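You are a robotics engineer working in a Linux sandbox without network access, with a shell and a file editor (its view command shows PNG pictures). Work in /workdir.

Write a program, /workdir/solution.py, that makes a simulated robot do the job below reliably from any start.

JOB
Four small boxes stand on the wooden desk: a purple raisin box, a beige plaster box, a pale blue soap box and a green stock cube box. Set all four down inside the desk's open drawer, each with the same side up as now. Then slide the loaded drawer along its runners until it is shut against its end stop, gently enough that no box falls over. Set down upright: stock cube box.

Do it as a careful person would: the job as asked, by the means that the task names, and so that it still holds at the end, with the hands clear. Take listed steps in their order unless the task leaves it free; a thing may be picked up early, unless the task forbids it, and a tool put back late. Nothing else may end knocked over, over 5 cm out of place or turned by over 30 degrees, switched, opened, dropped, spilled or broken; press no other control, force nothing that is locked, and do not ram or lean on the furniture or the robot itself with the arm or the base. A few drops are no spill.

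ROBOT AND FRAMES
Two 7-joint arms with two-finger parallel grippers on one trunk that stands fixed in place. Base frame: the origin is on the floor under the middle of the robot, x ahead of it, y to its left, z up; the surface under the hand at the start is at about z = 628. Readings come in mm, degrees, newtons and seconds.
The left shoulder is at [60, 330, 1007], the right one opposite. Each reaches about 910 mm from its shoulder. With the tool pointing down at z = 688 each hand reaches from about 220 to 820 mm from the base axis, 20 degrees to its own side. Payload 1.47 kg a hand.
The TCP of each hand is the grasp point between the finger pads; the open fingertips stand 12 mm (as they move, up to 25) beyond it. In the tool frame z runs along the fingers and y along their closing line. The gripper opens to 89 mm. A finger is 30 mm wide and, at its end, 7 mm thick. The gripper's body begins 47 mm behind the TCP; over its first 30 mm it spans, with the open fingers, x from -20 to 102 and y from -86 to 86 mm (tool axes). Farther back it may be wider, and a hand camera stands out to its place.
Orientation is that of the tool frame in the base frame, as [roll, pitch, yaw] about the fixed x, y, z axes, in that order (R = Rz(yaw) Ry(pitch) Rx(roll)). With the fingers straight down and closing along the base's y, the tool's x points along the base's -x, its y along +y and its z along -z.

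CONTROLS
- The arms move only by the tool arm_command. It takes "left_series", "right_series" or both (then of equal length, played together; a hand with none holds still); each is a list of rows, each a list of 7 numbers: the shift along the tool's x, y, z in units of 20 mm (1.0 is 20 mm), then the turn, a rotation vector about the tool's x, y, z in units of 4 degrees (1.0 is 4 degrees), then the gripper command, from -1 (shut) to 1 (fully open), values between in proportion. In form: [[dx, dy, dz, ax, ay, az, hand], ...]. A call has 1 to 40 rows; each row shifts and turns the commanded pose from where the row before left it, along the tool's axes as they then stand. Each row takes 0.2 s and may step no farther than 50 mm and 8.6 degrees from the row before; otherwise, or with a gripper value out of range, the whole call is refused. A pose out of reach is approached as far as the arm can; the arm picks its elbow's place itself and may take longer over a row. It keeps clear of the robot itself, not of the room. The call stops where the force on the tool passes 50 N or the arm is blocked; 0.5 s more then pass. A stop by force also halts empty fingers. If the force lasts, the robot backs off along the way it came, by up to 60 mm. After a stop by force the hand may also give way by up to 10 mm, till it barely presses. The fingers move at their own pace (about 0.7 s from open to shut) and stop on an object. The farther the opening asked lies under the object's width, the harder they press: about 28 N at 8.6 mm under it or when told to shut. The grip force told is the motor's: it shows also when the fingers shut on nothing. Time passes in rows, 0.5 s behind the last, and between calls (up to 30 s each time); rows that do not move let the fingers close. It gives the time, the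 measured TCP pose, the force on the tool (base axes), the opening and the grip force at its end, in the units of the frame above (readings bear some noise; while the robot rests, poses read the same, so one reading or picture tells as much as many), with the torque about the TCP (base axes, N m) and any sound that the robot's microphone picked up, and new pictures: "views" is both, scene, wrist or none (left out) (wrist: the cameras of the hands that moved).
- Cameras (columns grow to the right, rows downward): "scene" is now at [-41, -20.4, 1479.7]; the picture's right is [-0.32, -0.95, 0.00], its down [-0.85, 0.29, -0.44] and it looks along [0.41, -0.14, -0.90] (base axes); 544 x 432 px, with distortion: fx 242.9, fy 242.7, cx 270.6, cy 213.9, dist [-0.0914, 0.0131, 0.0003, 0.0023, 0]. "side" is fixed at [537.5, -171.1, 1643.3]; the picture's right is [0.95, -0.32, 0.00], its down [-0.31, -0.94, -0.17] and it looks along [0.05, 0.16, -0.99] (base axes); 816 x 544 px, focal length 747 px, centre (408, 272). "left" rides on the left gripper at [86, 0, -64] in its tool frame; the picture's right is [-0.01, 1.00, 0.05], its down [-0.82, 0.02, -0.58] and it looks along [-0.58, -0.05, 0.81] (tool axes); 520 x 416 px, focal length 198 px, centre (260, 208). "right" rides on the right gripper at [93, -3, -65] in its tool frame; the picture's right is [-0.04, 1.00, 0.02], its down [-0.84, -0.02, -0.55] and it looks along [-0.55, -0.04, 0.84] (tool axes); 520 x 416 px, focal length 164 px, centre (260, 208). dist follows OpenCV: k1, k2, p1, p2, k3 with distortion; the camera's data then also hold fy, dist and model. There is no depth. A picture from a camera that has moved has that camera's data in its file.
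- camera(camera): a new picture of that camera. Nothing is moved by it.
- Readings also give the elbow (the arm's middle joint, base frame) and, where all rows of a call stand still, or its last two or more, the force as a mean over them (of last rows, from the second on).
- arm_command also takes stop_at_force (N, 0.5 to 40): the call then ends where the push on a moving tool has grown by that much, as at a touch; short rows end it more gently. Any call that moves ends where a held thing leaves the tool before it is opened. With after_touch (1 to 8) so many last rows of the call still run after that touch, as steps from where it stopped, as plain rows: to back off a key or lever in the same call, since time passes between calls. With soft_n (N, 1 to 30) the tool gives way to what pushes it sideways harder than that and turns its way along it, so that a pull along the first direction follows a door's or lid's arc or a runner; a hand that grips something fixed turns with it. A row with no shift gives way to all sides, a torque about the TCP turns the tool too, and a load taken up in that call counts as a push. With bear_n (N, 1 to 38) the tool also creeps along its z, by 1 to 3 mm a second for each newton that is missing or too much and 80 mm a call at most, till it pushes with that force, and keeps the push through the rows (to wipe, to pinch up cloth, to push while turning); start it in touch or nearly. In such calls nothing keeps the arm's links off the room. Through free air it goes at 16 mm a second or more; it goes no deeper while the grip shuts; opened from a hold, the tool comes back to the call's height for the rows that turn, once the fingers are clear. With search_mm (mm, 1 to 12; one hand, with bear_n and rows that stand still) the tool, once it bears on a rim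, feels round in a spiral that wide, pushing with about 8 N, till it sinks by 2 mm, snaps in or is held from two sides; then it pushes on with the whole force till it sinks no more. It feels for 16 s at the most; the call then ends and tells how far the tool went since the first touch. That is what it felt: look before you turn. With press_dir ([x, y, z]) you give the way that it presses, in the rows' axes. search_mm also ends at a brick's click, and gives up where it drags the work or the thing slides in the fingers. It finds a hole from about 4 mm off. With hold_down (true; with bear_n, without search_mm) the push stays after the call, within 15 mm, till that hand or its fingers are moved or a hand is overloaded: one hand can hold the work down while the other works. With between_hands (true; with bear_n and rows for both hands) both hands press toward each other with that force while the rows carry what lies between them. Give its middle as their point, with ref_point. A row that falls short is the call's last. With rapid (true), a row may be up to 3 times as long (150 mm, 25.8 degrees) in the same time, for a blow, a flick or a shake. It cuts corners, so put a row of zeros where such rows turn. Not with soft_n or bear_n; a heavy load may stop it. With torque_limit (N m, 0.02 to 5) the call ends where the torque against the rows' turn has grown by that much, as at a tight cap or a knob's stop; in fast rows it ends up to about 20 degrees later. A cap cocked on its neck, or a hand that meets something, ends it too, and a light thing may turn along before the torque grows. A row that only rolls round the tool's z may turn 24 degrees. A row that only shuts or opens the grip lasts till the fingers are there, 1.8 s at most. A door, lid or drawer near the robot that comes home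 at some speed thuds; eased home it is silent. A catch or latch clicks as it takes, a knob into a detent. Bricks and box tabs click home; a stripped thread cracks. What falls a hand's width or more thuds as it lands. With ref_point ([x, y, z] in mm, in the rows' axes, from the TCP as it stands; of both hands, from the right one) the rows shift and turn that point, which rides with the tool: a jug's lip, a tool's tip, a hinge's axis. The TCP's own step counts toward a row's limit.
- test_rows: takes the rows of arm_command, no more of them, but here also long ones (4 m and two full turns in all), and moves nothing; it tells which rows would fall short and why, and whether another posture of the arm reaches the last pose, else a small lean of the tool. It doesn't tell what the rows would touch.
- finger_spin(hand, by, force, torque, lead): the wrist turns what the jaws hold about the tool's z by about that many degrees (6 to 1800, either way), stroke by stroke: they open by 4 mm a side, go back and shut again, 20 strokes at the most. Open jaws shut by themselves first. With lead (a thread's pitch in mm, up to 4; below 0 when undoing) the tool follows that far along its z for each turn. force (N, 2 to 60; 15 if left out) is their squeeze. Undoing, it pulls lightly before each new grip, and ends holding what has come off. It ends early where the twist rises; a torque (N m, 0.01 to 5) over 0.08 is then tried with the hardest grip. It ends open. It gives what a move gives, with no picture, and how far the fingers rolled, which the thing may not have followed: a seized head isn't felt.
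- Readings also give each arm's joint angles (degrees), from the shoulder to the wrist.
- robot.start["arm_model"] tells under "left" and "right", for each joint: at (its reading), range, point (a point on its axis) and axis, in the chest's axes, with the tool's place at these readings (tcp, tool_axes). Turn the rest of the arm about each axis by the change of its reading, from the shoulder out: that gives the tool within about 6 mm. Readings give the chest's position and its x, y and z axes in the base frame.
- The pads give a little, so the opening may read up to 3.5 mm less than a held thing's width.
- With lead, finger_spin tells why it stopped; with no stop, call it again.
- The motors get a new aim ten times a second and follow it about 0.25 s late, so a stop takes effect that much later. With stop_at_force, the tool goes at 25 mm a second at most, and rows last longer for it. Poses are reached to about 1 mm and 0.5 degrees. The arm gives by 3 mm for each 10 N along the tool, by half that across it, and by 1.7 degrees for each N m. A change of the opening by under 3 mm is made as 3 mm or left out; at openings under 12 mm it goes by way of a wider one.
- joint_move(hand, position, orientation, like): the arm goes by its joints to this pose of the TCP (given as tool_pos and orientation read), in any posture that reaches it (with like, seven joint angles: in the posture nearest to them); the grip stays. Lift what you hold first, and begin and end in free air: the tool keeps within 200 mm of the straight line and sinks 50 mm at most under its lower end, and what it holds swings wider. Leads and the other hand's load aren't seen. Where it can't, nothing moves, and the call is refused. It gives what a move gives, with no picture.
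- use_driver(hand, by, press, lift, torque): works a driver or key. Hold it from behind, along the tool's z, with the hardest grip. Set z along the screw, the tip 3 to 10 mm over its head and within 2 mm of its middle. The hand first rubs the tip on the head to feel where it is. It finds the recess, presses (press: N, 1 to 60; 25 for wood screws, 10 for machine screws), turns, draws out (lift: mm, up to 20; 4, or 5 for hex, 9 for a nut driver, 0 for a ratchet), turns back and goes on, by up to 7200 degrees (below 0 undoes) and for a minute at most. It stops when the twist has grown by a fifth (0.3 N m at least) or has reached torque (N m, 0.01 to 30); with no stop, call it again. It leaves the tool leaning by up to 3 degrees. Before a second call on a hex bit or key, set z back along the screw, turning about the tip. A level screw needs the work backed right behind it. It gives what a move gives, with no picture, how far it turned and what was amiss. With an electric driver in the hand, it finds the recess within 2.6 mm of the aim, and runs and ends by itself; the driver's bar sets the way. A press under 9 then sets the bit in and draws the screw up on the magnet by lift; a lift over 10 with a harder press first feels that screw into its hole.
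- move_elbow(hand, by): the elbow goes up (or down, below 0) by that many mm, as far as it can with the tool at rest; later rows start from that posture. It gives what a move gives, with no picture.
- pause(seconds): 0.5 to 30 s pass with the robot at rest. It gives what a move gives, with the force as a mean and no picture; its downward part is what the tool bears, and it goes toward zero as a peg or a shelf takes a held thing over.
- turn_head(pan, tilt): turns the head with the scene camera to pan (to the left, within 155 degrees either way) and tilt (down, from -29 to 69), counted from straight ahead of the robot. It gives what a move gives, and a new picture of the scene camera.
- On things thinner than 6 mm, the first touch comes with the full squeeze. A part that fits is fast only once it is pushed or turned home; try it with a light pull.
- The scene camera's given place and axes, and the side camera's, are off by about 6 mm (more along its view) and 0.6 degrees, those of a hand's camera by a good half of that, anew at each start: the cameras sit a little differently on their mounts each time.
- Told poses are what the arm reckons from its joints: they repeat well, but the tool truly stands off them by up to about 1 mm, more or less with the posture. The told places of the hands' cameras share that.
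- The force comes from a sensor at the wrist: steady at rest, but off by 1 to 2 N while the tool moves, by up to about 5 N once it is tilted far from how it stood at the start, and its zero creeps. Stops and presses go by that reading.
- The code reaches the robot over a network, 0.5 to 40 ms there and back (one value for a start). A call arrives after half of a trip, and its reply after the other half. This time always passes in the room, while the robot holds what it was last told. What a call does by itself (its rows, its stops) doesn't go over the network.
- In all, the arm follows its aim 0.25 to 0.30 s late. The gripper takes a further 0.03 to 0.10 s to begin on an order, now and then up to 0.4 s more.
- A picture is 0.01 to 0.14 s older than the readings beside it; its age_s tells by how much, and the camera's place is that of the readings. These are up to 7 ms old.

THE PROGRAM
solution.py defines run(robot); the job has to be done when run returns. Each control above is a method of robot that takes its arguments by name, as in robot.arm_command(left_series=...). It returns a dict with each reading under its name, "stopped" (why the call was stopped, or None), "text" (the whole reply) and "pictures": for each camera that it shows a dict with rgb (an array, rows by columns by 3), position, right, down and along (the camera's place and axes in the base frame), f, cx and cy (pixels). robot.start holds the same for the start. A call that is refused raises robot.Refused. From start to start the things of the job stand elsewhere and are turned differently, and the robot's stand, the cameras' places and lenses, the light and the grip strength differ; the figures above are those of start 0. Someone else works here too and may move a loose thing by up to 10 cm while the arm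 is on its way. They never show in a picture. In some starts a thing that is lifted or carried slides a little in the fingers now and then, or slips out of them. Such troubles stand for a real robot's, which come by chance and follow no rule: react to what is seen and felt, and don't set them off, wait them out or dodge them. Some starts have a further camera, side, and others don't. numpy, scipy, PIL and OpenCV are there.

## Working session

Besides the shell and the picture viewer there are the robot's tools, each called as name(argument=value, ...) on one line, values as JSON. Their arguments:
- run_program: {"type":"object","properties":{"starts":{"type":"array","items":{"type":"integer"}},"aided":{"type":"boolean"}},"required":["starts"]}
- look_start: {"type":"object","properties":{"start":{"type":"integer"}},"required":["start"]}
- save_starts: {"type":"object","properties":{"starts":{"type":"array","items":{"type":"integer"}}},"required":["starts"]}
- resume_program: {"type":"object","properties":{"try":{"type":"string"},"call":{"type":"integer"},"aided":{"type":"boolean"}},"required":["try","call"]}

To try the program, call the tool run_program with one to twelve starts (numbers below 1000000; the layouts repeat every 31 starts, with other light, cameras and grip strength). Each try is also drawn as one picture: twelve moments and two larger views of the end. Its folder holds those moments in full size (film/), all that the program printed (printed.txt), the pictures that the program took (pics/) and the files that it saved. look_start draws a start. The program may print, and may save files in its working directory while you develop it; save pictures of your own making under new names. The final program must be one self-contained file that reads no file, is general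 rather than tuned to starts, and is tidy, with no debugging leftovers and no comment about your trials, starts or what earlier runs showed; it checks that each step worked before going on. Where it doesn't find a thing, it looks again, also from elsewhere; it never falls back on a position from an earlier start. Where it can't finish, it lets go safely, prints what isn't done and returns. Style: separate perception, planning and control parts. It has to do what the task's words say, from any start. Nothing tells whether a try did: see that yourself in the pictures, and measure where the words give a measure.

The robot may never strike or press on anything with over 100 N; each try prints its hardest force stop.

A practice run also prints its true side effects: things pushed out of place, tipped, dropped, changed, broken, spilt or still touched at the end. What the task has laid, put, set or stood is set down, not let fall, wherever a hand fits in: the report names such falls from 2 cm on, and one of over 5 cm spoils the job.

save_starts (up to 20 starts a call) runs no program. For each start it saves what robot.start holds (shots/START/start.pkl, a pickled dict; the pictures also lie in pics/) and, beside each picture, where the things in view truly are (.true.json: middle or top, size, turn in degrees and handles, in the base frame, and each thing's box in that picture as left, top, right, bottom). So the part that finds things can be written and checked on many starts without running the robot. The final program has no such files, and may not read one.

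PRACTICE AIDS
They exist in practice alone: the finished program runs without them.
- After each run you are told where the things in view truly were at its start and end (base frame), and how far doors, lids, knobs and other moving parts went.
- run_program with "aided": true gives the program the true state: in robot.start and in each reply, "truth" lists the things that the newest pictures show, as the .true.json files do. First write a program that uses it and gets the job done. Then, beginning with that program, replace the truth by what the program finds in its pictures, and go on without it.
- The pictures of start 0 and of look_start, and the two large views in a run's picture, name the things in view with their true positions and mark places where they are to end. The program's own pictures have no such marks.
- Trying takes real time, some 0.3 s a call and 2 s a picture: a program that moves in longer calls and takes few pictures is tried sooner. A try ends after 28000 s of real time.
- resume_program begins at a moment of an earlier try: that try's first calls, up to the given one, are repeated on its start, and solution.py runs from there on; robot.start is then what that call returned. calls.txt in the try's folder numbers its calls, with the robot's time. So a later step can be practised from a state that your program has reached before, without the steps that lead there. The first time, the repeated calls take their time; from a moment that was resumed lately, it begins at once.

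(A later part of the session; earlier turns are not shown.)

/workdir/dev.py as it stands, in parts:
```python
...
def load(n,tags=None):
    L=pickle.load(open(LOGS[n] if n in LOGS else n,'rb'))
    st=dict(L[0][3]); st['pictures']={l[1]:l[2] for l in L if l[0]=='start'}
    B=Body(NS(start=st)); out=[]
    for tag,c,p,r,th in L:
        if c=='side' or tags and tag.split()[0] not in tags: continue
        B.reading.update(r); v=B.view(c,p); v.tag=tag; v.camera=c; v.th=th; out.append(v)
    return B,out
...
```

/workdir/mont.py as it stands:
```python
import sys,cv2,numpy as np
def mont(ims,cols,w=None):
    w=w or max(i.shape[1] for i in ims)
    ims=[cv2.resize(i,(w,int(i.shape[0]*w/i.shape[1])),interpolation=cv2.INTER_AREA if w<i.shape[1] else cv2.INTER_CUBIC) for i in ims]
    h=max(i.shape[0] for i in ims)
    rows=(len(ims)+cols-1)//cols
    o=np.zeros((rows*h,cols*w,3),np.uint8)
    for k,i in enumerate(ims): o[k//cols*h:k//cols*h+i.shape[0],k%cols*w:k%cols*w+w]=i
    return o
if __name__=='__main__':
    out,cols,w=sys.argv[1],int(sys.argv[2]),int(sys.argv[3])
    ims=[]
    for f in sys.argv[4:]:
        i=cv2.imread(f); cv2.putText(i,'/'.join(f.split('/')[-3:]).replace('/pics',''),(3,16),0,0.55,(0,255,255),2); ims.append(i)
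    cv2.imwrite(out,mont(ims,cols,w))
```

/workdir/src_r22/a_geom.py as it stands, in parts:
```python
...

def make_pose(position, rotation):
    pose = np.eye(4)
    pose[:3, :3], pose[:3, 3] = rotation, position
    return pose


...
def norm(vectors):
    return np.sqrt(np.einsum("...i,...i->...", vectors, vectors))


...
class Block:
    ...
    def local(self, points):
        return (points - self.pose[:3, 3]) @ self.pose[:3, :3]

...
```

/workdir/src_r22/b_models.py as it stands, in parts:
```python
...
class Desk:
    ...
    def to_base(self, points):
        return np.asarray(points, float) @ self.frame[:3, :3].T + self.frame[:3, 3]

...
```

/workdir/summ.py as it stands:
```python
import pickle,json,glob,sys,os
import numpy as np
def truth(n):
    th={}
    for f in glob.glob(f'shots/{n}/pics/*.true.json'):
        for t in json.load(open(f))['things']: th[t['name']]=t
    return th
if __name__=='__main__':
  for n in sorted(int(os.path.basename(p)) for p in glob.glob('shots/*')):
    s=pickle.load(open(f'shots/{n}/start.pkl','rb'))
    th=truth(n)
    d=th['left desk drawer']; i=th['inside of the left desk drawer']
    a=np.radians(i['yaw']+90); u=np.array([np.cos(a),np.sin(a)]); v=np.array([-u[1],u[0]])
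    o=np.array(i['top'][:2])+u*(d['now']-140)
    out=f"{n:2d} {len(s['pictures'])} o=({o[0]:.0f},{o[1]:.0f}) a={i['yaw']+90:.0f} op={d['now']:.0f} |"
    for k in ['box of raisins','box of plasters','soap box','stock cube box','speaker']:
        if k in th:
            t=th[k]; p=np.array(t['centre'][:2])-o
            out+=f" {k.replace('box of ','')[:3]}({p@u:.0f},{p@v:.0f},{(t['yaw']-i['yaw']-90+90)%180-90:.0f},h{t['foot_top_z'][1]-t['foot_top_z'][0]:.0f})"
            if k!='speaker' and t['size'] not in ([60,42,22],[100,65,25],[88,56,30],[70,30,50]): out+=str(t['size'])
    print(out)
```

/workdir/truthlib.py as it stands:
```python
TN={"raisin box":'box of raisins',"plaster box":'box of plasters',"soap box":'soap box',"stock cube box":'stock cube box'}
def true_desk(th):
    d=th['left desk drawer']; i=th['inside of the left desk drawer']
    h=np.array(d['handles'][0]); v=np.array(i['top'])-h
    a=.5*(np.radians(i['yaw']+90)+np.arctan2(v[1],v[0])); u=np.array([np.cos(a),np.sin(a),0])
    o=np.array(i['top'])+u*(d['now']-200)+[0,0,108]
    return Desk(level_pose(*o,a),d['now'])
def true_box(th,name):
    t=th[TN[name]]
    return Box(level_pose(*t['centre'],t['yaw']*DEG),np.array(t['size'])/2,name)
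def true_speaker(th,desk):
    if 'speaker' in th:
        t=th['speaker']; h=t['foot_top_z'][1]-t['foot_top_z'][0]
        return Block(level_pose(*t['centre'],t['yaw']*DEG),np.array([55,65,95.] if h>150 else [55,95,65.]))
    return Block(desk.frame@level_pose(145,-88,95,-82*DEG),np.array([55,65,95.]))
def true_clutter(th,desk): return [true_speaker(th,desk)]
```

run_program(starts=[310,311,312,313,314,315,316,317,318,319,320,321])

```text
start 310: the program ran to its end; ended at 378 s after 212 calls; force stops 0; side effects: none; picture: runs/023_start310/film.png
truly, at the start (base frame, mm): box of raisins middle [647.0, 32.0, 747.0], turned -92.0 degrees; inside of the left desk drawer top [496.0, -175.0, 628.0], turned -86.0 degrees; box of plasters middle [781.0, -110.0, 748.0], turned -161.0 degrees; soap box middle [639.0, -171.0, 751.0], turned 4.0 degrees; stock cube box middle [704.0, 24.0, 761.0], turned -81.0 degrees; left desk drawer middle [488.0, -175.0, 643.0], slid to 278.0 (shut 0.0, open 300.0); speaker middle [725.0, -245.0, 831.0], turned -78.0 degrees; storage box lid middle [754.0, -439.0, 892.0], turned -86.0 degrees; storage box middle [754.0, -439.0, 811.0], turned -86.0 degrees
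truly, at the end (base frame, mm): box of raisins middle [655.0, -55.0, 639.0], turned -86.0 degrees; box of plasters middle [733.0, -149.0, 640.0], turned -86.0 degrees; soap box middle [736.0, -27.0, 643.0], turned 94.0 degrees; stock cube box middle [744.0, -253.0, 653.0], turned -86.0 degrees; left desk drawer middle [765.0, -155.0, 643.0], slid to -0.0 (shut 0.0, open 300.0)
truly, parts that move: left desk drawer slides from 0 (shut) to 300 (open) mm: 278 at the start, -0 to 278 on the way, -0 at the end
Looking again, as the stock cube box slipped out of the fingers.
Looking again, as the plaster box slipped out of the fingers.
All four boxes are in the shut drawer.

start 311: the program ran to its end; ended at 253 s after 136 calls; force stops 0; side effects: none; picture: runs/023_start311/film.png
truly, at the start (base frame, mm): box of raisins middle [628.0, 657.0, 746.0], turned 7.0 degrees; inside of the left desk drawer top [503.0, 347.0, 627.0], turned -50.0 degrees; box of plasters middle [730.0, 604.0, 747.0], turned 45.0 degrees; soap box middle [618.0, 472.0, 750.0], turned 44.0 degrees; stock cube box middle [533.0, 646.0, 760.0], turned 101.0 degrees; left desk drawer middle [497.0, 341.0, 642.0], slid to 274.8 (shut 0.0, open 300.0); speaker middle [728.0, 427.0, 830.0], turned -37.0 degrees
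truly, at the end (base frame, mm): box of raisins middle [665.0, 511.0, 638.0], turned -50.0 degrees; box of plasters middle [762.0, 385.0, 639.0], turned -50.0 degrees; soap box middle [603.0, 606.0, 642.0], turned 130.0 degrees; stock cube box middle [687.0, 434.0, 652.0], turned 40.0 degrees; left desk drawer middle [708.0, 518.0, 642.0], slid to -0.0 (shut 0.0, open 300.0)
truly, parts that move: left desk drawer slides from 0 (shut) to 300 (open) mm: 274.8 at the start, -0 to 274.8 on the way, -0 at the end
All four boxes are in the shut drawer.

start 312: the program ran to its end; ended at 360 s after 210 calls; force stops 0; side effects: none; picture: runs/023_start312/film.png
truly, at the start (base frame, mm): box of raisins middle [598.0, 6.0, 751.0], turned 179.0 degrees; inside of the left desk drawer top [525.0, -155.0, 632.0], turned -88.0 degrees; box of plasters middle [739.0, -54.0, 753.0], turned -177.0 degrees; soap box middle [601.0, -160.0, 755.0], turned 2.0 degrees; stock cube box middle [728.0, 56.0, 765.0], turned -148.0 degrees; left desk drawer middle [517.0, -155.0, 647.0], slid to 211.2 (shut 0.0, open 300.0); speaker middle [684.0, -240.0, 835.0], turned -83.0 degrees; storage box lid middle [705.0, -432.0, 896.0], turned -88.0 degrees; storage box middle [705.0, -432.0, 815.0], turned -88.0 degrees
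truly, at the end (base frame, mm): box of raisins middle [669.0, -296.0, 643.0], turned -118.0 degrees; box of plasters middle [647.0, -38.0, 645.0], turned 2.0 degrees; soap box middle [663.0, -134.0, 647.0], turned -133.0 degrees; stock cube box middle [690.0, -216.0, 657.0], turned -179.0 degrees; left desk drawer middle [728.0, -149.0, 647.0], slid to -0.0 (shut 0.0, open 300.0)
truly, parts that move: left desk drawer slides from 0 (shut) to 300 (open) mm: 211.2 at the start, -0 to 211.2 on the way, -0 at the end; right desk drawer slides from 0 (shut) to 300 (open) mm: -0 at the start, -0 to -0 on the way, -0 at the end
Looking again, as the plaster box slipped out of the fingers.
Looking again, as the fingers met something on their way round the soap box.
All four boxes are in the shut drawer.

start 313: the program ran to its end; ended at 259 s after 133 calls; force stops 0; side effects: none; picture: runs/023_start313/film.png
truly, at the start (base frame, mm): box of raisins middle [578.0, -454.0, 758.0], turned 114.0 degrees; inside of the left desk drawer top [475.0, -692.0, 639.0], turned -85.0 degrees; box of plasters middle [763.0, -591.0, 759.0], turned -38.0 degrees; soap box middle [570.0, -608.0, 762.0], turned 57.0 degrees; stock cube box middle [734.0, -447.0, 772.0], turned -117.0 degrees; left desk drawer middle [466.0, -693.0, 654.0], slid to 229.1 (shut 0.0, open 300.0); living room door lever middle [642.0, 283.0, 1028.0], turned to -0.0 degrees (shut 0.0, open 40.0); speaker middle [654.0, -765.0, 842.0], turned -83.0 degrees
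truly, at the end (base frame, mm): box of raisins middle [591.0, -626.0, 650.0], turned 5.0 degrees; box of plasters middle [646.0, -718.0, 651.0], turned -39.0 degrees; soap box middle [620.0, -533.0, 654.0], turned 95.0 degrees; stock cube box middle [638.0, -816.0, 664.0], turned -84.0 degrees; left desk drawer middle [694.0, -671.0, 654.0], slid to -0.0 (shut 0.0, open 300.0); living room door middle [591.0, 557.0, 1006.0], turned to 95.0 degrees (shut 0.0, open 100.0); living room door lever middle [642.0, 283.0, 1028.0], turned to -0.0 degrees (shut 0.0, open 40.0)
truly, parts that move: left desk drawer slides from 0 (shut) to 300 (open) mm: 229.1 at the start, -0 to 229.1 on the way, -0 at the end; living room door lever turns from 0 (shut) to 40 (open) degrees: -0 at the start, -0 to -0 on the way, -0 at the end; living room door turns from 0 (shut) to 100 (open) degrees: 95 at the start, 95 to 95 on the way, 95 at the end; right desk drawer slides from 0 (shut) to 300 (open) mm: -0 at the start, -0 to -0 on the way, -0 at the end
All four boxes are in the shut drawer.

start 314: the program ran to its end; ended at 251 s after 128 calls; force stops 0; side effects: none; picture: runs/023_start314/film.png
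truly, at the start (base frame, mm): box of raisins middle [416.0, 700.0, 748.0], turned -110.0 degrees; inside of the left desk drawer top [514.0, 432.0, 630.0], turned -38.0 degrees; box of plasters middle [477.0, 629.0, 750.0], turned 54.0 degrees; soap box middle [601.0, 531.0, 752.0], turned 52.0 degrees; stock cube box middle [563.0, 747.0, 762.0], turned 170.0 degrees; left desk drawer middle [509.0, 425.0, 644.0], slid to 267.0 (shut 0.0, open 300.0); speaker middle [713.0, 544.0, 832.0], turned -30.0 degrees
truly, at the end (base frame, mm): box of raisins middle [586.0, 602.0, 640.0], turned -128.0 degrees; box of plasters middle [672.0, 549.0, 642.0], turned 52.0 degrees; soap box middle [599.0, 713.0, 644.0], turned 52.0 degrees; stock cube box middle [753.0, 505.0, 654.0], turned 142.0 degrees; left desk drawer middle [674.0, 635.0, 644.0], slid to -0.0 (shut 0.0, open 300.0)
truly, parts that move: left desk drawer slides from 0 (shut) to 300 (open) mm: 267 at the start, -0 to 267 on the way, -0 at the end
All four boxes are in the shut drawer.

start 315: the program ran to its end; ended at 259 s after 127 calls; force stops 0; side effects: none; picture: runs/023_start315/film.png
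truly, at the start (base frame, mm): box of raisins middle [662.0, -69.0, 758.0], turned 25.0 degrees; inside of the left desk drawer top [683.0, -393.0, 639.0], turned -48.0 degrees; box of plasters middle [693.0, -213.0, 760.0], turned -140.0 degrees; soap box middle [765.0, -287.0, 762.0], turned 41.0 degrees; stock cube box middle [839.0, -145.0, 772.0], turned 66.0 degrees; left desk drawer middle [677.0, -399.0, 654.0], slid to 266.6 (shut 0.0, open 300.0)
truly, at the end (base frame, mm): box of raisins middle [842.0, -324.0, 650.0], turned 42.0 degrees; box of plasters middle [856.0, -211.0, 652.0], turned -138.0 degrees; soap box middle [950.0, -295.0, 654.0], turned 42.0 degrees; stock cube box middle [784.0, -148.0, 664.0], turned 132.0 degrees; left desk drawer middle [875.0, -220.0, 654.0], slid to -0.0 (shut 0.0, open 300.0); living room door lever middle [265.0, 516.0, 1028.0], turned to -0.0 degrees (shut 0.0, open 40.0)
truly, parts that move: left desk drawer slides from 0 (shut) to 300 (open) mm: 266.6 at the start, -0 to 266.6 on the way, -0 at the end; living room door lever turns from 0 (shut) to 40 (open) degrees: -0 at the start, -0 to -0 on the way, -0 at the end
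All four boxes are in the shut drawer.

start 316: the program ran to its end; ended at 308 s after 173 calls; force stops 0; side effects: none; picture: runs/023_start316/film.png
truly, at the start (base frame, mm): box of raisins middle [741.0, -509.0, 757.0], turned -173.0 degrees; inside of the left desk drawer top [454.0, -732.0, 638.0], turned -85.0 degrees; box of plasters middle [758.0, -667.0, 759.0], turned 172.0 degrees; soap box middle [595.0, -628.0, 761.0], turned 26.0 degrees; stock cube box middle [610.0, -507.0, 771.0], turned -48.0 degrees; left desk drawer middle [446.0, -733.0, 653.0], slid to 224.2 (shut 0.0, open 300.0); living room door lever middle [633.0, 240.0, 1027.0], turned to -0.0 degrees (shut 0.0, open 40.0); speaker middle [637.0, -800.0, 841.0], turned -98.0 degrees
truly, at the end (base frame, mm): box of raisins middle [608.0, -865.0, 649.0], turned 65.0 degrees; box of plasters middle [602.0, -717.0, 651.0], turned -146.0 degrees; soap box middle [604.0, -604.0, 653.0], turned -56.0 degrees; stock cube box middle [646.0, -802.0, 663.0], turned -176.0 degrees; left desk drawer middle [669.0, -715.0, 653.0], slid to -0.0 (shut 0.0, open 300.0); living room door middle [587.0, 515.0, 1005.0], turned to 95.0 degrees (shut 0.0, open 100.0); living room door lever middle [633.0, 240.0, 1027.0], turned to -0.0 degrees (shut 0.0, open 40.0)
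truly, parts that move: left desk drawer slides from 0 (shut) to 300 (open) mm: 224.2 at the start, -0 to 224.2 on the way, -0 at the end; living room door lever turns from 0 (shut) to 40 (open) degrees: -0 at the start, -0 to -0 on the way, -0 at the end; living room door turns from 0 (shut) to 100 (open) degrees: 95 at the start, 95 to 95 on the way, 95 at the end; right desk drawer slides from 0 (shut) to 300 (open) mm: -0 at the start, -0 to -0 on the way, -0 at the end
Looking again, as the plaster box slipped out of the fingers.
All four boxes are in the shut drawer.

start 317: the program ran to its end; ended at 244 s after 130 calls; force stops 0; side effects: none; picture: runs/023_start317/film.png
truly, at the start (base frame, mm): box of raisins middle [479.0, 786.0, 747.0], turned -63.0 degrees; inside of the left desk drawer top [489.0, 454.0, 628.0], turned -42.0 degrees; box of plasters middle [654.0, 703.0, 748.0], turned -38.0 degrees; soap box middle [557.0, 520.0, 751.0], turned 48.0 degrees; stock cube box middle [462.0, 657.0, 761.0], turned 40.0 degrees; left desk drawer middle [484.0, 448.0, 643.0], slid to 228.8 (shut 0.0, open 300.0); speaker middle [673.0, 523.0, 831.0], turned -41.0 degrees
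truly, at the end (base frame, mm): box of raisins middle [563.0, 555.0, 639.0], turned -131.0 degrees; box of plasters middle [516.0, 648.0, 640.0], turned -72.0 degrees; soap box middle [676.0, 505.0, 643.0], turned 48.0 degrees; stock cube box middle [632.0, 601.0, 653.0], turned -131.0 degrees; left desk drawer middle [636.0, 619.0, 643.0], slid to -0.0 (shut 0.0, open 300.0)
truly, parts that move: left desk drawer slides from 0 (shut) to 300 (open) mm: 228.8 at the start, -0 to 228.8 on the way, -0 at the end
All four boxes are in the shut drawer.

start 318: the program ran to its end; ended at 280 s after 147 calls; force stops 0; side effects: none; picture: runs/023_start318/film.png
truly, at the start (base frame, mm): box of raisins middle [751.0, 150.0, 759.0], turned 88.0 degrees; inside of the left desk drawer top [783.0, -216.0, 640.0], turned -38.0 degrees; box of plasters middle [712.0, -119.0, 761.0], turned -27.0 degrees; soap box middle [829.0, -170.0, 763.0], turned 52.0 degrees; stock cube box middle [817.0, 37.0, 773.0], turned 163.0 degrees; left desk drawer middle [778.0, -223.0, 655.0], slid to 200.0 (shut 0.0, open 300.0); living room door lever middle [179.0, 558.0, 1029.0], turned to -0.0 degrees (shut 0.0, open 40.0)
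truly, at the end (base frame, mm): box of raisins middle [809.0, -118.0, 651.0], turned 51.0 degrees; box of plasters middle [889.0, -145.0, 653.0], turned -84.0 degrees; soap box middle [766.0, -39.0, 655.0], turned 51.0 degrees; stock cube box middle [976.0, -219.0, 665.0], turned 141.0 degrees; left desk drawer middle [902.0, -66.0, 655.0], slid to -0.0 (shut 0.0, open 300.0); living room door lever middle [179.0, 558.0, 1029.0], turned to -0.0 degrees (shut 0.0, open 40.0)
truly, parts that move: left desk drawer slides from 0 (shut) to 300 (open) mm: 200 at the start, -0 to 200 on the way, -0 at the end; living room door lever turns from 0 (shut) to 40 (open) degrees: -0 at the start, -0 to -0 on the way, -0 at the end; right desk drawer slides from 0 (shut) to 300 (open) mm: -0 at the start, -0 to -0 on the way, -0 at the end
All four boxes are in the shut drawer.

start 319: the program ran to its end; ended at 355 s after 186 calls; force stops 0; side effects: none; picture: runs/023_start319/film.png
truly, at the start (base frame, mm): box of raisins middle [425.0, -559.0, 756.0], turned 103.0 degrees; inside of the left desk drawer top [365.0, -747.0, 637.0], turned -93.0 degrees; box of plasters middle [665.0, -704.0, 758.0], turned 165.0 degrees; soap box middle [500.0, -668.0, 760.0], turned 91.0 degrees; stock cube box middle [602.0, -561.0, 770.0], turned 106.0 degrees; left desk drawer middle [356.0, -747.0, 652.0], slid to 206.3 (shut 0.0, open 300.0); living room door lever middle [646.0, 195.0, 1026.0], turned to -0.0 degrees (shut 0.0, open 40.0)
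truly, at the end (base frame, mm): box of raisins middle [460.0, -813.0, 648.0], turned -3.0 degrees; box of plasters middle [502.0, -632.0, 650.0], turned 42.0 degrees; soap box middle [496.0, -883.0, 652.0], turned -138.0 degrees; stock cube box middle [490.0, -746.0, 662.0], turned 87.0 degrees; left desk drawer middle [563.0, -757.0, 652.0], slid to -0.0 (shut 0.0, open 300.0); living room door middle [635.0, 474.0, 1004.0], turned to 95.0 degrees (shut 0.0, open 100.0)
truly, parts that move: left desk drawer slides from 0 (shut) to 300 (open) mm: 206.3 at the start, -0 to 206.3 on the way, -0 at the end; living room door lever turns from 0 (shut) to 40 (open) degrees: -0 at the start, -0 to -0 on the way, -0 at the end; living room door turns from 0 (shut) to 100 (open) degrees: 95 at the start, 95 to 95 on the way, 95 at the end; right desk drawer slides from 0 (shut) to 300 (open) mm: -0 at the start, -0 to -0 on the way, -0 at the end
Looking again, as the plaster box does not show where it was expected.
All four boxes are in the shut drawer.

start 320: the program ran to its end; ended at 317 s after 163 calls; force stops 0; side effects: none; picture: runs/023_start320/film.png
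truly, at the start (base frame, mm): box of raisins middle [806.0, -34.0, 750.0], turned 115.0 degrees; inside of the left desk drawer top [486.0, -90.0, 631.0], turned -89.0 degrees; box of plasters middle [637.0, 141.0, 752.0], turned -169.0 degrees; soap box middle [677.0, -25.0, 754.0], turned 86.0 degrees; stock cube box middle [767.0, 66.0, 764.0], turned 140.0 degrees; left desk drawer middle [478.0, -90.0, 646.0], slid to 294.1 (shut 0.0, open 300.0); speaker middle [717.0, -164.0, 834.0], turned -104.0 degrees; storage box lid middle [745.0, -367.0, 895.0], turned -89.0 degrees; storage box middle [745.0, -367.0, 814.0], turned -89.0 degrees
truly, at the end (base frame, mm): box of raisins middle [679.0, -62.0, 642.0], turned 1.0 degrees; box of plasters middle [798.0, -22.0, 644.0], turned -179.0 degrees; soap box middle [776.0, -140.0, 646.0], turned 91.0 degrees; stock cube box middle [710.0, -226.0, 656.0], turned 91.0 degrees; left desk drawer middle [772.0, -85.0, 646.0], slid to -0.0 (shut 0.0, open 300.0)
truly, parts that move: left desk drawer slides from 0 (shut) to 300 (open) mm: 294.1 at the start, -0 to 294.1 on the way, -0 at the end
Looking again, as the plaster box does not show where it was expected.
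All four boxes are in the shut drawer.

start 321: the program ran to its end; ended at 296 s after 154 calls; force stops 0; side effects: none; picture: runs/023_start321/film.png
truly, at the start (base frame, mm): box of raisins middle [565.0, 637.0, 760.0], turned -106.0 degrees; inside of the left desk drawer top [742.0, 313.0, 641.0], turned -4.0 degrees; box of plasters middle [678.0, 406.0, 761.0], turned 87.0 degrees; soap box middle [756.0, 403.0, 764.0], turned 86.0 degrees; stock cube box middle [610.0, 533.0, 774.0], turned 37.0 degrees; left desk drawer middle [741.0, 304.0, 656.0], slid to 226.3 (shut 0.0, open 300.0)
truly, at the end (base frame, mm): box of raisins middle [693.0, 443.0, 652.0], turned -125.0 degrees; box of plasters middle [846.0, 486.0, 653.0], turned -139.0 degrees; soap box middle [618.0, 483.0, 656.0], turned 131.0 degrees; stock cube box middle [748.0, 506.0, 666.0], turned -95.0 degrees; left desk drawer middle [759.0, 530.0, 656.0], slid to -0.0 (shut 0.0, open 300.0)
truly, parts that move: left desk drawer slides from 0 (shut) to 300 (open) mm: 226.3 at the start, -0 to 226.3 on the way, -0 at the end
All four boxes are in the shut drawer.
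```

View /workdir/runs/023_start310/film.png

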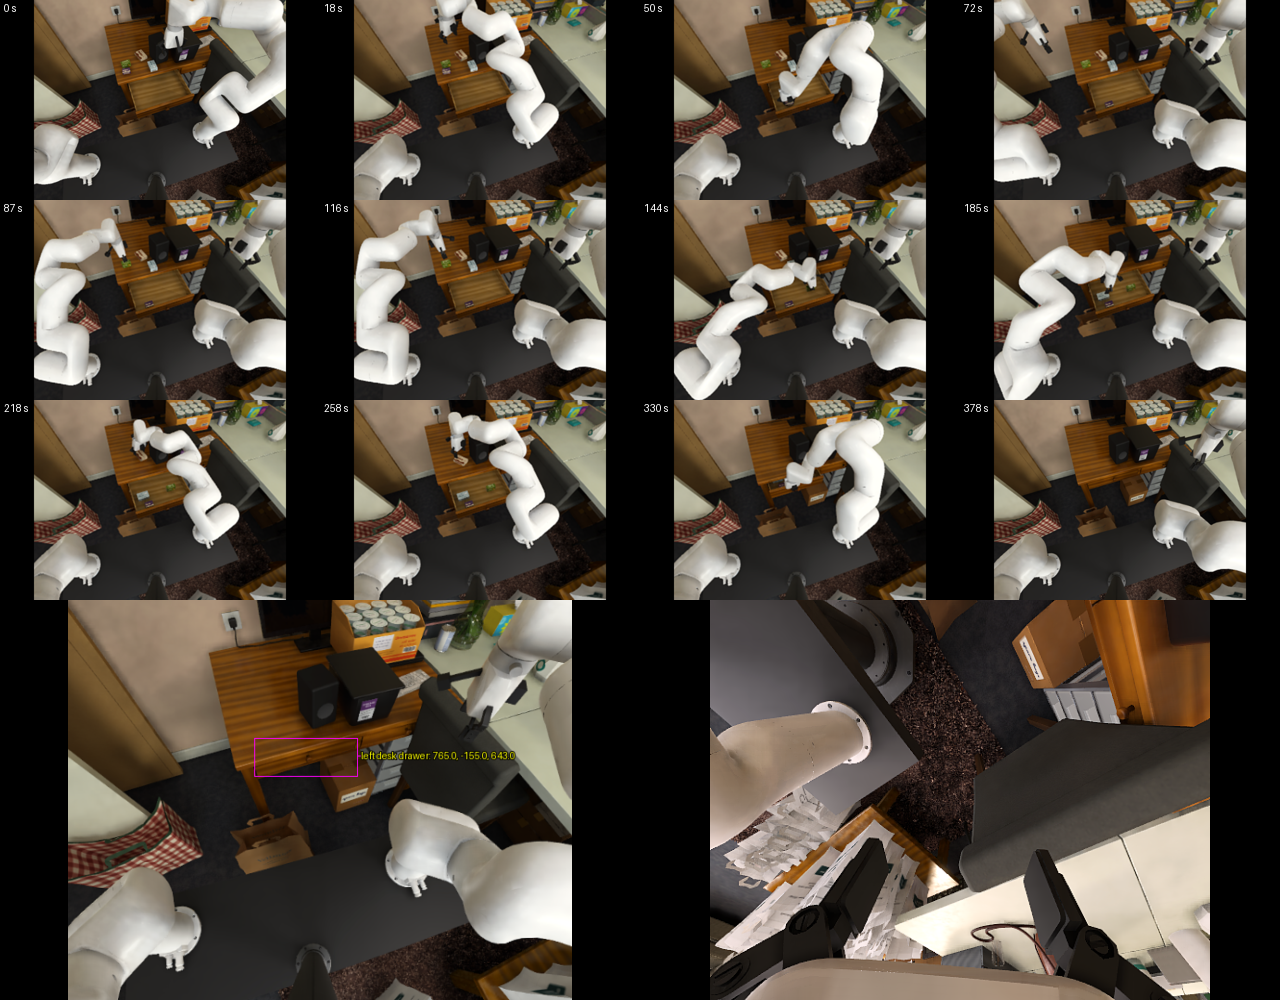

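```bash
cd /workdir && ls runs/023_start310 runs/023_start310/pics | head -120 | tr '\n' ' '; tail -25 runs/023_start310/calls.txt | cut -c1-140
```

```text
runs/023_start310: calls.txt film film.png pics printed.txt solution.py  runs/023_start310/pics: 000_left.json 000_left.png 000_right.json 000_right.png 000_scene.json 000_scene.png 000_side.json 000_side.png 006_right.json 006_right.png 011_right.json 011_right.png 017_right.json 017_right.png 021_right.json 021_right.png 027_right.json 027_right.png 042_right.json 042_right.png 052_left.json 052_left.png 059_left.json 059_left.png 067_left.json 067_left.png 071_left.json 071_left.png 075_left.json 075_left.png 079_left.json 079_left.png 082_left.json 082_left.png 086_left.json 086_left.png 090_left.json 090_left.png 096_left.json 096_left.png 110_left.json 110_left.png 114_left.json 114_left.png 119_left.json 119_left.png 134_left.json 134_left.png 147_right.json 147_right.png 152_right.json 152_right.png 163_right.json 163_right.png 167_right.json 167_right.png 170_right.json 170_right.png 173_right.json 173_right.png 176_right.json 176_right.png 181_right.json 181_right.png 185_right.json 185_right.png 191_right.json 191_right.png 204_right.json 204_right.png 208_right.json 208_right.png 211_right.json 211_right.png 214_right.json 214_right.png 230_right.json 230_right.png 244_right.json 244_right.png 188 319.1 s joint_move
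189 319.9 s arm_command
190 322.1 s arm_command
191 329.8 s arm_command
192 331.6 s arm_command
193 333.1 s arm_command
194 337.9 s joint_move
195 338.9 s pause
196 338.9 s camera
197 345.6 s arm_command
198 348.9 s joint_move
199 349.6 s arm_command
200 351.8 s arm_command
201 355.8 s arm_command
202 361.2 s arm_command
203 364.6 s arm_command
204 366.4 s arm_command
205 368.2 s arm_command
206 370.9 s joint_move
207 371.9 s pause
208 371.9 s camera
209 373.4 s arm_command
210 375.3 s joint_move
211 376.4 s joint_move
212 377.8 s joint_move
```

```bash
cd /workdir && cat > t42.py <<'E'
from dev import *
M=[]
for f in sorted(glob.glob(f'runs/{sys.argv[1]}_*')):
    n=int(f.split('start')[1]); d=true_desk(truth(n%31))
    ps=[p for p in sorted(glob.glob(f+'/pics/*.json')) if 'left' in p or 'right' in p][-7:]
    J=[json.load(open(p)) for p in ps]
    k=min(range(len(ps)),key=lambda i:norm(d.local(np.array(J[i]['position']))-(-120,30,300)))
    im=cv2.imread(ps[k][:-4]+'png'); j=J[k]; l=(d.to_base([-90,0,-100])-j['position'])@np.c_[j['right'],j['down'],j['along']]
    c=l[:2]/l[2]*j['f']+(260,208); l2=(d.to_base([-90,-100,-100])-j['position'])@np.c_[j['right'],j['down'],j['along']]; c2=l2[:2]/l2[2]*j['f']+(260,208)
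    A=cv2.getRotationMatrix2D(tuple(c),np.degrees(np.arctan2(*(c2-c)[::-1])),88/norm(c2-c)); A[:,2]+=(220,130)-c
    im=cv2.warpAffine(im,A,(440,260),flags=cv2.INTER_CUBIC); cv2.putText(im,str(n),(4,18),0,.6,(0,255,255),2); M.append(im)
cv2.imwrite('v/a.png',mont(M,3))
E
python t42.py 023
```

```text
(no output)
```

View /workdir/v/a.png

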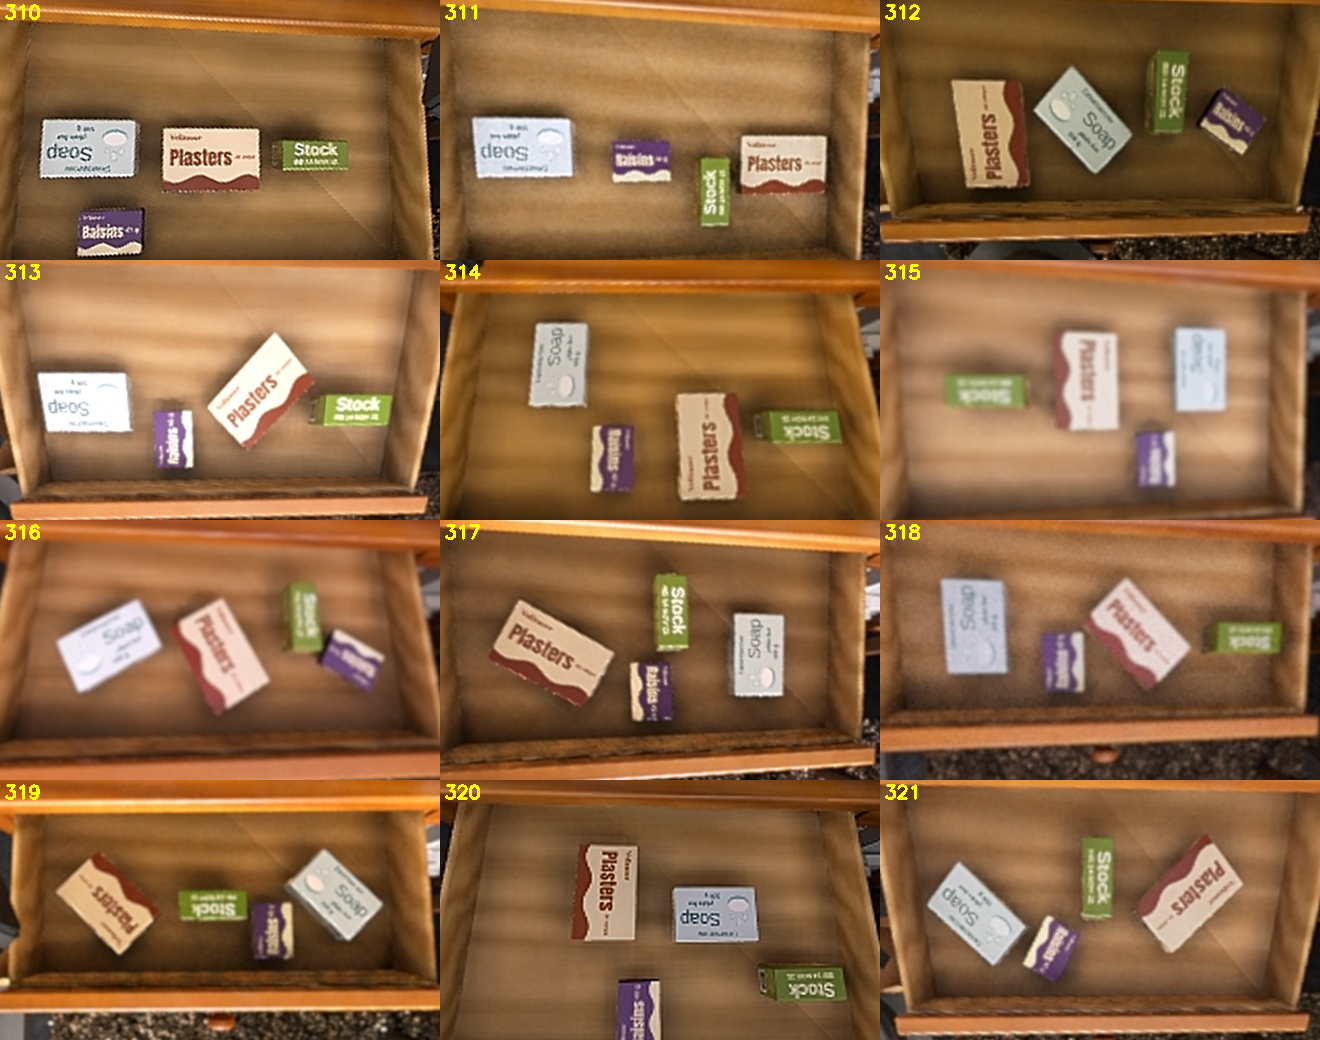

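run_program(starts=[322,323,324,325,326,327,328,329,330,331])

```text
start 322: the program ran to its end; ended at 250 s after 128 calls; force stops 0; side effects: none; picture: runs/024_start322/film.png
truly, at the start (base frame, mm): box of raisins middle [714.0, 206.0, 746.0], turned 33.0 degrees; inside of the left desk drawer top [633.0, -31.0, 627.0], turned -86.0 degrees; box of plasters middle [881.0, 59.0, 747.0], turned 175.0 degrees; soap box middle [712.0, 53.0, 750.0], turned 102.0 degrees; stock cube box middle [866.0, 210.0, 760.0], turned 35.0 degrees; left desk drawer middle [624.0, -32.0, 641.0], slid to 247.2 (shut 0.0, open 300.0); speaker middle [823.0, -94.0, 800.0], turned -72.0 degrees
truly, at the end (base frame, mm): box of raisins middle [778.0, -27.0, 638.0], turned 4.0 degrees; box of plasters middle [831.0, -145.0, 639.0], turned 94.0 degrees; soap box middle [817.0, 93.0, 642.0], turned 94.0 degrees; stock cube box middle [866.0, -17.0, 652.0], turned -41.0 degrees; left desk drawer middle [871.0, -15.0, 641.0], slid to -0.0 (shut 0.0, open 300.0)
truly, parts that move: left desk drawer slides from 0 (shut) to 300 (open) mm: 247.2 at the start, -0 to 247.2 on the way, -0 at the end
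All four boxes are in the shut drawer.

start 323: the program ran to its end; ended at 328 s after 174 calls; force stops 0; side effects: none; picture: runs/024_start323/film.png
truly, at the start (base frame, mm): box of raisins middle [829.0, -52.0, 751.0], turned -159.0 degrees; inside of the left desk drawer top [578.0, -78.0, 632.0], turned -92.0 degrees; box of plasters middle [711.0, 21.0, 752.0], turned -2.0 degrees; soap box middle [698.0, -88.0, 755.0], turned -2.0 degrees; stock cube box middle [757.0, 132.0, 765.0], turned 83.0 degrees; left desk drawer middle [570.0, -77.0, 647.0], slid to 255.3 (shut 0.0, open 300.0); speaker middle [783.0, -173.0, 835.0], turned -87.0 degrees; storage box lid middle [785.0, -366.0, 896.0], turned -92.0 degrees; storage box middle [785.0, -366.0, 815.0], turned -92.0 degrees
truly, at the end (base frame, mm): box of raisins middle [770.0, -198.0, 643.0], turned 179.0 degrees; box of plasters middle [773.0, 52.0, 644.0], turned -92.0 degrees; soap box middle [819.0, -61.0, 647.0], turned 58.0 degrees; stock cube box middle [733.0, -41.0, 657.0], turned -2.0 degrees; left desk drawer middle [825.0, -85.0, 647.0], slid to -0.0 (shut 0.0, open 300.0)
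truly, parts that move: left desk drawer slides from 0 (shut) to 300 (open) mm: 255.3 at the start, -0 to 255.3 on the way, -0 at the end
Looking again, as the fingers met something on their way round the plaster box.
All four boxes are in the shut drawer.

start 324: the program ran to its end; ended at 334 s after 170 calls; force stops 0; side effects: none; picture: runs/024_start324/film.png
truly, at the start (base frame, mm): box of raisins middle [670.0, 185.0, 751.0], turned 27.0 degrees; inside of the left desk drawer top [769.0, -14.0, 632.0], turned -48.0 degrees; box of plasters middle [907.0, 272.0, 752.0], turned -139.0 degrees; soap box middle [813.0, 17.0, 755.0], turned -46.0 degrees; stock cube box middle [797.0, 168.0, 765.0], turned 13.0 degrees; left desk drawer middle [763.0, -19.0, 647.0], slid to 224.6 (shut 0.0, open 300.0)
truly, at the end (base frame, mm): box of raisins middle [782.0, 167.0, 643.0], turned 87.0 degrees; box of plasters middle [976.0, 24.0, 644.0], turned 162.0 degrees; soap box middle [852.0, 103.0, 647.0], turned -94.0 degrees; stock cube box middle [854.0, 197.0, 657.0], turned 41.0 degrees; left desk drawer middle [931.0, 130.0, 647.0], slid to -0.0 (shut 0.0, open 300.0)
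truly, parts that move: left desk drawer slides from 0 (shut) to 300 (open) mm: 224.6 at the start, -0 to 224.6 on the way, -0 at the end; living room door lever turns from 0 (shut) to 40 (open) degrees: -0 at the start, -0 to -0 on the way, -0 at the end
All four boxes are in the shut drawer.

start 325: the program ran to its end; ended at 298 s after 163 calls; force stops 0; side effects: none; picture: runs/024_start325/film.png
truly, at the start (base frame, mm): box of raisins middle [430.0, 594.0, 755.0], turned -30.0 degrees; inside of the left desk drawer top [483.0, 319.0, 636.0], turned -43.0 degrees; box of plasters middle [665.0, 602.0, 756.0], turned -71.0 degrees; soap box middle [585.0, 417.0, 759.0], turned 47.0 degrees; stock cube box middle [564.0, 556.0, 769.0], turned 109.0 degrees; left desk drawer middle [478.0, 313.0, 651.0], slid to 275.6 (shut 0.0, open 300.0)
truly, at the end (base frame, mm): box of raisins middle [620.0, 526.0, 647.0], turned -44.0 degrees; box of plasters middle [736.0, 410.0, 648.0], turned -44.0 degrees; soap box middle [561.0, 597.0, 651.0], turned 136.0 degrees; stock cube box middle [620.0, 436.0, 661.0], turned 46.0 degrees; left desk drawer middle [667.0, 514.0, 651.0], slid to -0.0 (shut 0.0, open 300.0)
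truly, parts that move: left desk drawer slides from 0 (shut) to 300 (open) mm: 275.6 at the start, -0 to 275.6 on the way, -0 at the end
Looking again, as the stock cube box slipped out of the fingers.
All four boxes are in the shut drawer.

start 326: the program ran to its end; ended at 248 s after 132 calls; force stops 0; side effects: none; picture: runs/024_start326/film.png
truly, at the start (base frame, mm): box of raisins middle [675.0, 184.0, 743.0], turned -35.0 degrees; inside of the left desk drawer top [609.0, -58.0, 624.0], turned -89.0 degrees; box of plasters middle [723.0, 45.0, 744.0], turned -139.0 degrees; soap box middle [703.0, -64.0, 747.0], turned 1.0 degrees; stock cube box middle [844.0, 40.0, 757.0], turned -119.0 degrees; left desk drawer middle [601.0, -58.0, 638.0], slid to 228.5 (shut 0.0, open 300.0); storage box lid middle [800.0, -338.0, 888.0], turned -89.0 degrees; speaker middle [787.0, -143.0, 827.0], turned -81.0 degrees; storage box middle [800.0, -338.0, 807.0], turned -89.0 degrees
truly, at the end (base frame, mm): box of raisins middle [772.0, 84.0, 635.0], turned -89.0 degrees; box of plasters middle [789.0, -26.0, 636.0], turned -134.0 degrees; soap box middle [753.0, -169.0, 639.0], turned 0.0 degrees; stock cube box middle [834.0, -168.0, 649.0], turned -89.0 degrees; left desk drawer middle [830.0, -56.0, 638.0], slid to -0.0 (shut 0.0, open 300.0)
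truly, parts that move: left desk drawer slides from 0 (shut) to 300 (open) mm: 228.5 at the start, -0 to 228.5 on the way, -0 at the end; right desk drawer slides from 0 (shut) to 300 (open) mm: -0 at the start, -0 to -0 on the way, -0 at the end
All four boxes are in the shut drawer.

start 327: the program ran to its end; ended at 300 s after 161 calls; force stops 0; side effects: none; picture: runs/024_start327/film.png
truly, at the start (base frame, mm): box of raisins middle [370.0, 600.0, 753.0], turned 113.0 degrees; inside of the left desk drawer top [482.0, 343.0, 634.0], turned -42.0 degrees; box of plasters middle [514.0, 554.0, 755.0], turned -74.0 degrees; soap box middle [590.0, 453.0, 757.0], turned 48.0 degrees; stock cube box middle [570.0, 660.0, 767.0], turned -179.0 degrees; left desk drawer middle [476.0, 337.0, 649.0], slid to 288.6 (shut 0.0, open 300.0); speaker middle [703.0, 459.0, 837.0], turned -34.0 degrees
truly, at the end (base frame, mm): box of raisins middle [608.0, 632.0, 645.0], turned 48.0 degrees; box of plasters middle [656.0, 540.0, 647.0], turned -132.0 degrees; soap box middle [541.0, 564.0, 649.0], turned -132.0 degrees; stock cube box middle [711.0, 450.0, 659.0], turned 138.0 degrees; left desk drawer middle [669.0, 552.0, 649.0], slid to -0.0 (shut 0.0, open 300.0)
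truly, parts that move: left desk drawer slides from 0 (shut) to 300 (open) mm: 288.6 at the start, -0 to 288.6 on the way, -0 at the end
Looking again, as the plaster box slipped out of the fingers.
All four boxes are in the shut drawer.

start 328: the program ran to its end; ended at 271 s after 146 calls; force stops 0; side effects: none; picture: runs/024_start328/film.png
truly, at the start (base frame, mm): box of raisins middle [762.0, 133.0, 755.0], turned -90.0 degrees; inside of the left desk drawer top [484.0, -101.0, 636.0], turned -95.0 degrees; box of plasters middle [618.0, 12.0, 756.0], turned -26.0 degrees; soap box middle [571.0, -84.0, 759.0], turned 175.0 degrees; stock cube box middle [782.0, 30.0, 769.0], turned -146.0 degrees; left desk drawer middle [475.0, -101.0, 650.0], slid to 235.1 (shut 0.0, open 300.0); speaker middle [646.0, -200.0, 839.0], turned -92.0 degrees; storage box lid middle [652.0, -400.0, 900.0], turned -95.0 degrees; storage box middle [652.0, -400.0, 819.0], turned -95.0 degrees
truly, at the end (base frame, mm): box of raisins middle [631.0, -130.0, 647.0], turned 174.0 degrees; box of plasters middle [640.0, -242.0, 648.0], turned -81.0 degrees; soap box middle [637.0, -47.0, 651.0], turned 174.0 degrees; stock cube box middle [642.0, 32.0, 661.0], turned -20.0 degrees; left desk drawer middle [709.0, -122.0, 650.0], slid to -0.0 (shut 0.0, open 300.0); storage box lid middle [652.0, -400.0, 900.0], turned -95.0 degrees; storage box middle [652.0, -400.0, 819.0], turned -95.0 degrees
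truly, parts that move: left desk drawer slides from 0 (shut) to 300 (open) mm: 235.1 at the start, -0 to 235.1 on the way, -0 at the end
All four boxes are in the shut drawer.

start 329: the program ran to its end; ended at 334 s after 190 calls; force stops 0; side effects: none; picture: runs/024_start329/film.png
truly, at the start (base frame, mm): box of raisins middle [579.0, -84.0, 743.0], turned -80.0 degrees; inside of the left desk drawer top [426.0, -164.0, 624.0], turned -94.0 degrees; box of plasters middle [737.0, 14.0, 745.0], turned -53.0 degrees; soap box middle [567.0, -181.0, 747.0], turned -4.0 degrees; stock cube box middle [709.0, -128.0, 757.0], turned -162.0 degrees; left desk drawer middle [418.0, -163.0, 639.0], slid to 277.0 (shut 0.0, open 300.0); storage box lid middle [642.0, -462.0, 888.0], turned -94.0 degrees; speaker middle [645.0, -268.0, 827.0], turned -90.0 degrees; storage box middle [642.0, -462.0, 807.0], turned -94.0 degrees; sealed water cup middle [858.0, -565.0, 899.0], turned -94.0 degrees
truly, at the end (base frame, mm): box of raisins middle [674.0, -31.0, 635.0], turned -94.0 degrees; box of plasters middle [629.0, -312.0, 637.0], turned -94.0 degrees; soap box middle [674.0, -199.0, 639.0], turned -94.0 degrees; stock cube box middle [614.0, -100.0, 649.0], turned 176.0 degrees; left desk drawer middle [694.0, -183.0, 639.0], slid to -0.0 (shut 0.0, open 300.0); storage box lid middle [642.0, -462.0, 888.0], turned -94.0 degrees
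truly, parts that move: left desk drawer slides from 0 (shut) to 300 (open) mm: 277 at the start, -0 to 277 on the way, -0 at the end
Looking again, as the stock cube box does not show where it was expected.
Looking again, as the plaster box does not show where it was expected.
All four boxes are in the shut drawer.

start 330: the program ran to its end; ended at 309 s after 149 calls; force stops 0; side effects: none; picture: runs/024_start330/film.png
truly, at the start (base frame, mm): box of raisins middle [612.0, 77.0, 755.0], turned -69.0 degrees; inside of the left desk drawer top [558.0, -113.0, 636.0], turned -89.0 degrees; box of plasters middle [772.0, -43.0, 757.0], turned -118.0 degrees; soap box middle [664.0, -52.0, 759.0], turned -99.0 degrees; stock cube box middle [710.0, 112.0, 769.0], turned -169.0 degrees; left desk drawer middle [550.0, -113.0, 651.0], slid to 200.0 (shut 0.0, open 300.0); speaker middle [707.0, -193.0, 839.0], turned -82.0 degrees; storage box lid middle [723.0, -392.0, 900.0], turned -89.0 degrees; storage box middle [723.0, -392.0, 819.0], turned -89.0 degrees
truly, at the end (base frame, mm): box of raisins middle [677.0, -262.0, 647.0], turned 121.0 degrees; box of plasters middle [680.0, -3.0, 649.0], turned -29.0 degrees; soap box middle [684.0, -161.0, 651.0], turned 46.0 degrees; stock cube box middle [662.0, -85.0, 661.0], turned -179.0 degrees; left desk drawer middle [750.0, -110.0, 651.0], slid to -0.0 (shut 0.0, open 300.0)
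truly, parts that move: left desk drawer slides from 0 (shut) to 300 (open) mm: 200 at the start, -0 to 200 on the way, -0 at the end; right desk drawer slides from 0 (shut) to 300 (open) mm: -0 at the start, -0 to -0 on the way, -0 at the end
All four boxes are in the shut drawer.

start 331: the program ran to its end; ended at 348 s after 193 calls; force stops 0; side effects: none; picture: runs/024_start331/film.png
truly, at the start (base frame, mm): box of raisins middle [893.0, -70.0, 757.0], turned -160.0 degrees; inside of the left desk drawer top [799.0, -286.0, 638.0], turned -49.0 degrees; box of plasters middle [826.0, -146.0, 759.0], turned 135.0 degrees; soap box middle [877.0, -227.0, 761.0], turned 41.0 degrees; stock cube box middle [766.0, -49.0, 771.0], turned 49.0 degrees; left desk drawer middle [792.0, -291.0, 653.0], slid to 232.9 (shut 0.0, open 300.0)
truly, at the end (base frame, mm): box of raisins middle [1050.0, -264.0, 649.0], turned 161.0 degrees; box of plasters middle [984.0, -177.0, 651.0], turned -139.0 degrees; soap box middle [849.0, -101.0, 653.0], turned 41.0 degrees; stock cube box middle [928.0, -96.0, 663.0], turned 86.0 degrees; left desk drawer middle [968.0, -138.0, 653.0], slid to -0.0 (shut 0.0, open 300.0)
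truly, parts that move: left desk drawer slides from 0 (shut) to 300 (open) mm: 232.9 at the start, -0 to 232.9 on the way, -0 at the end; right desk drawer slides from 0 (shut) to 300 (open) mm: -0 at the start, -0 to -0 on the way, -0 at the end
Looking again, as the stock cube box does not show where it was expected.
Looking again, as the raisin box slipped out of the fingers.
All four boxes are in the shut drawer.
```

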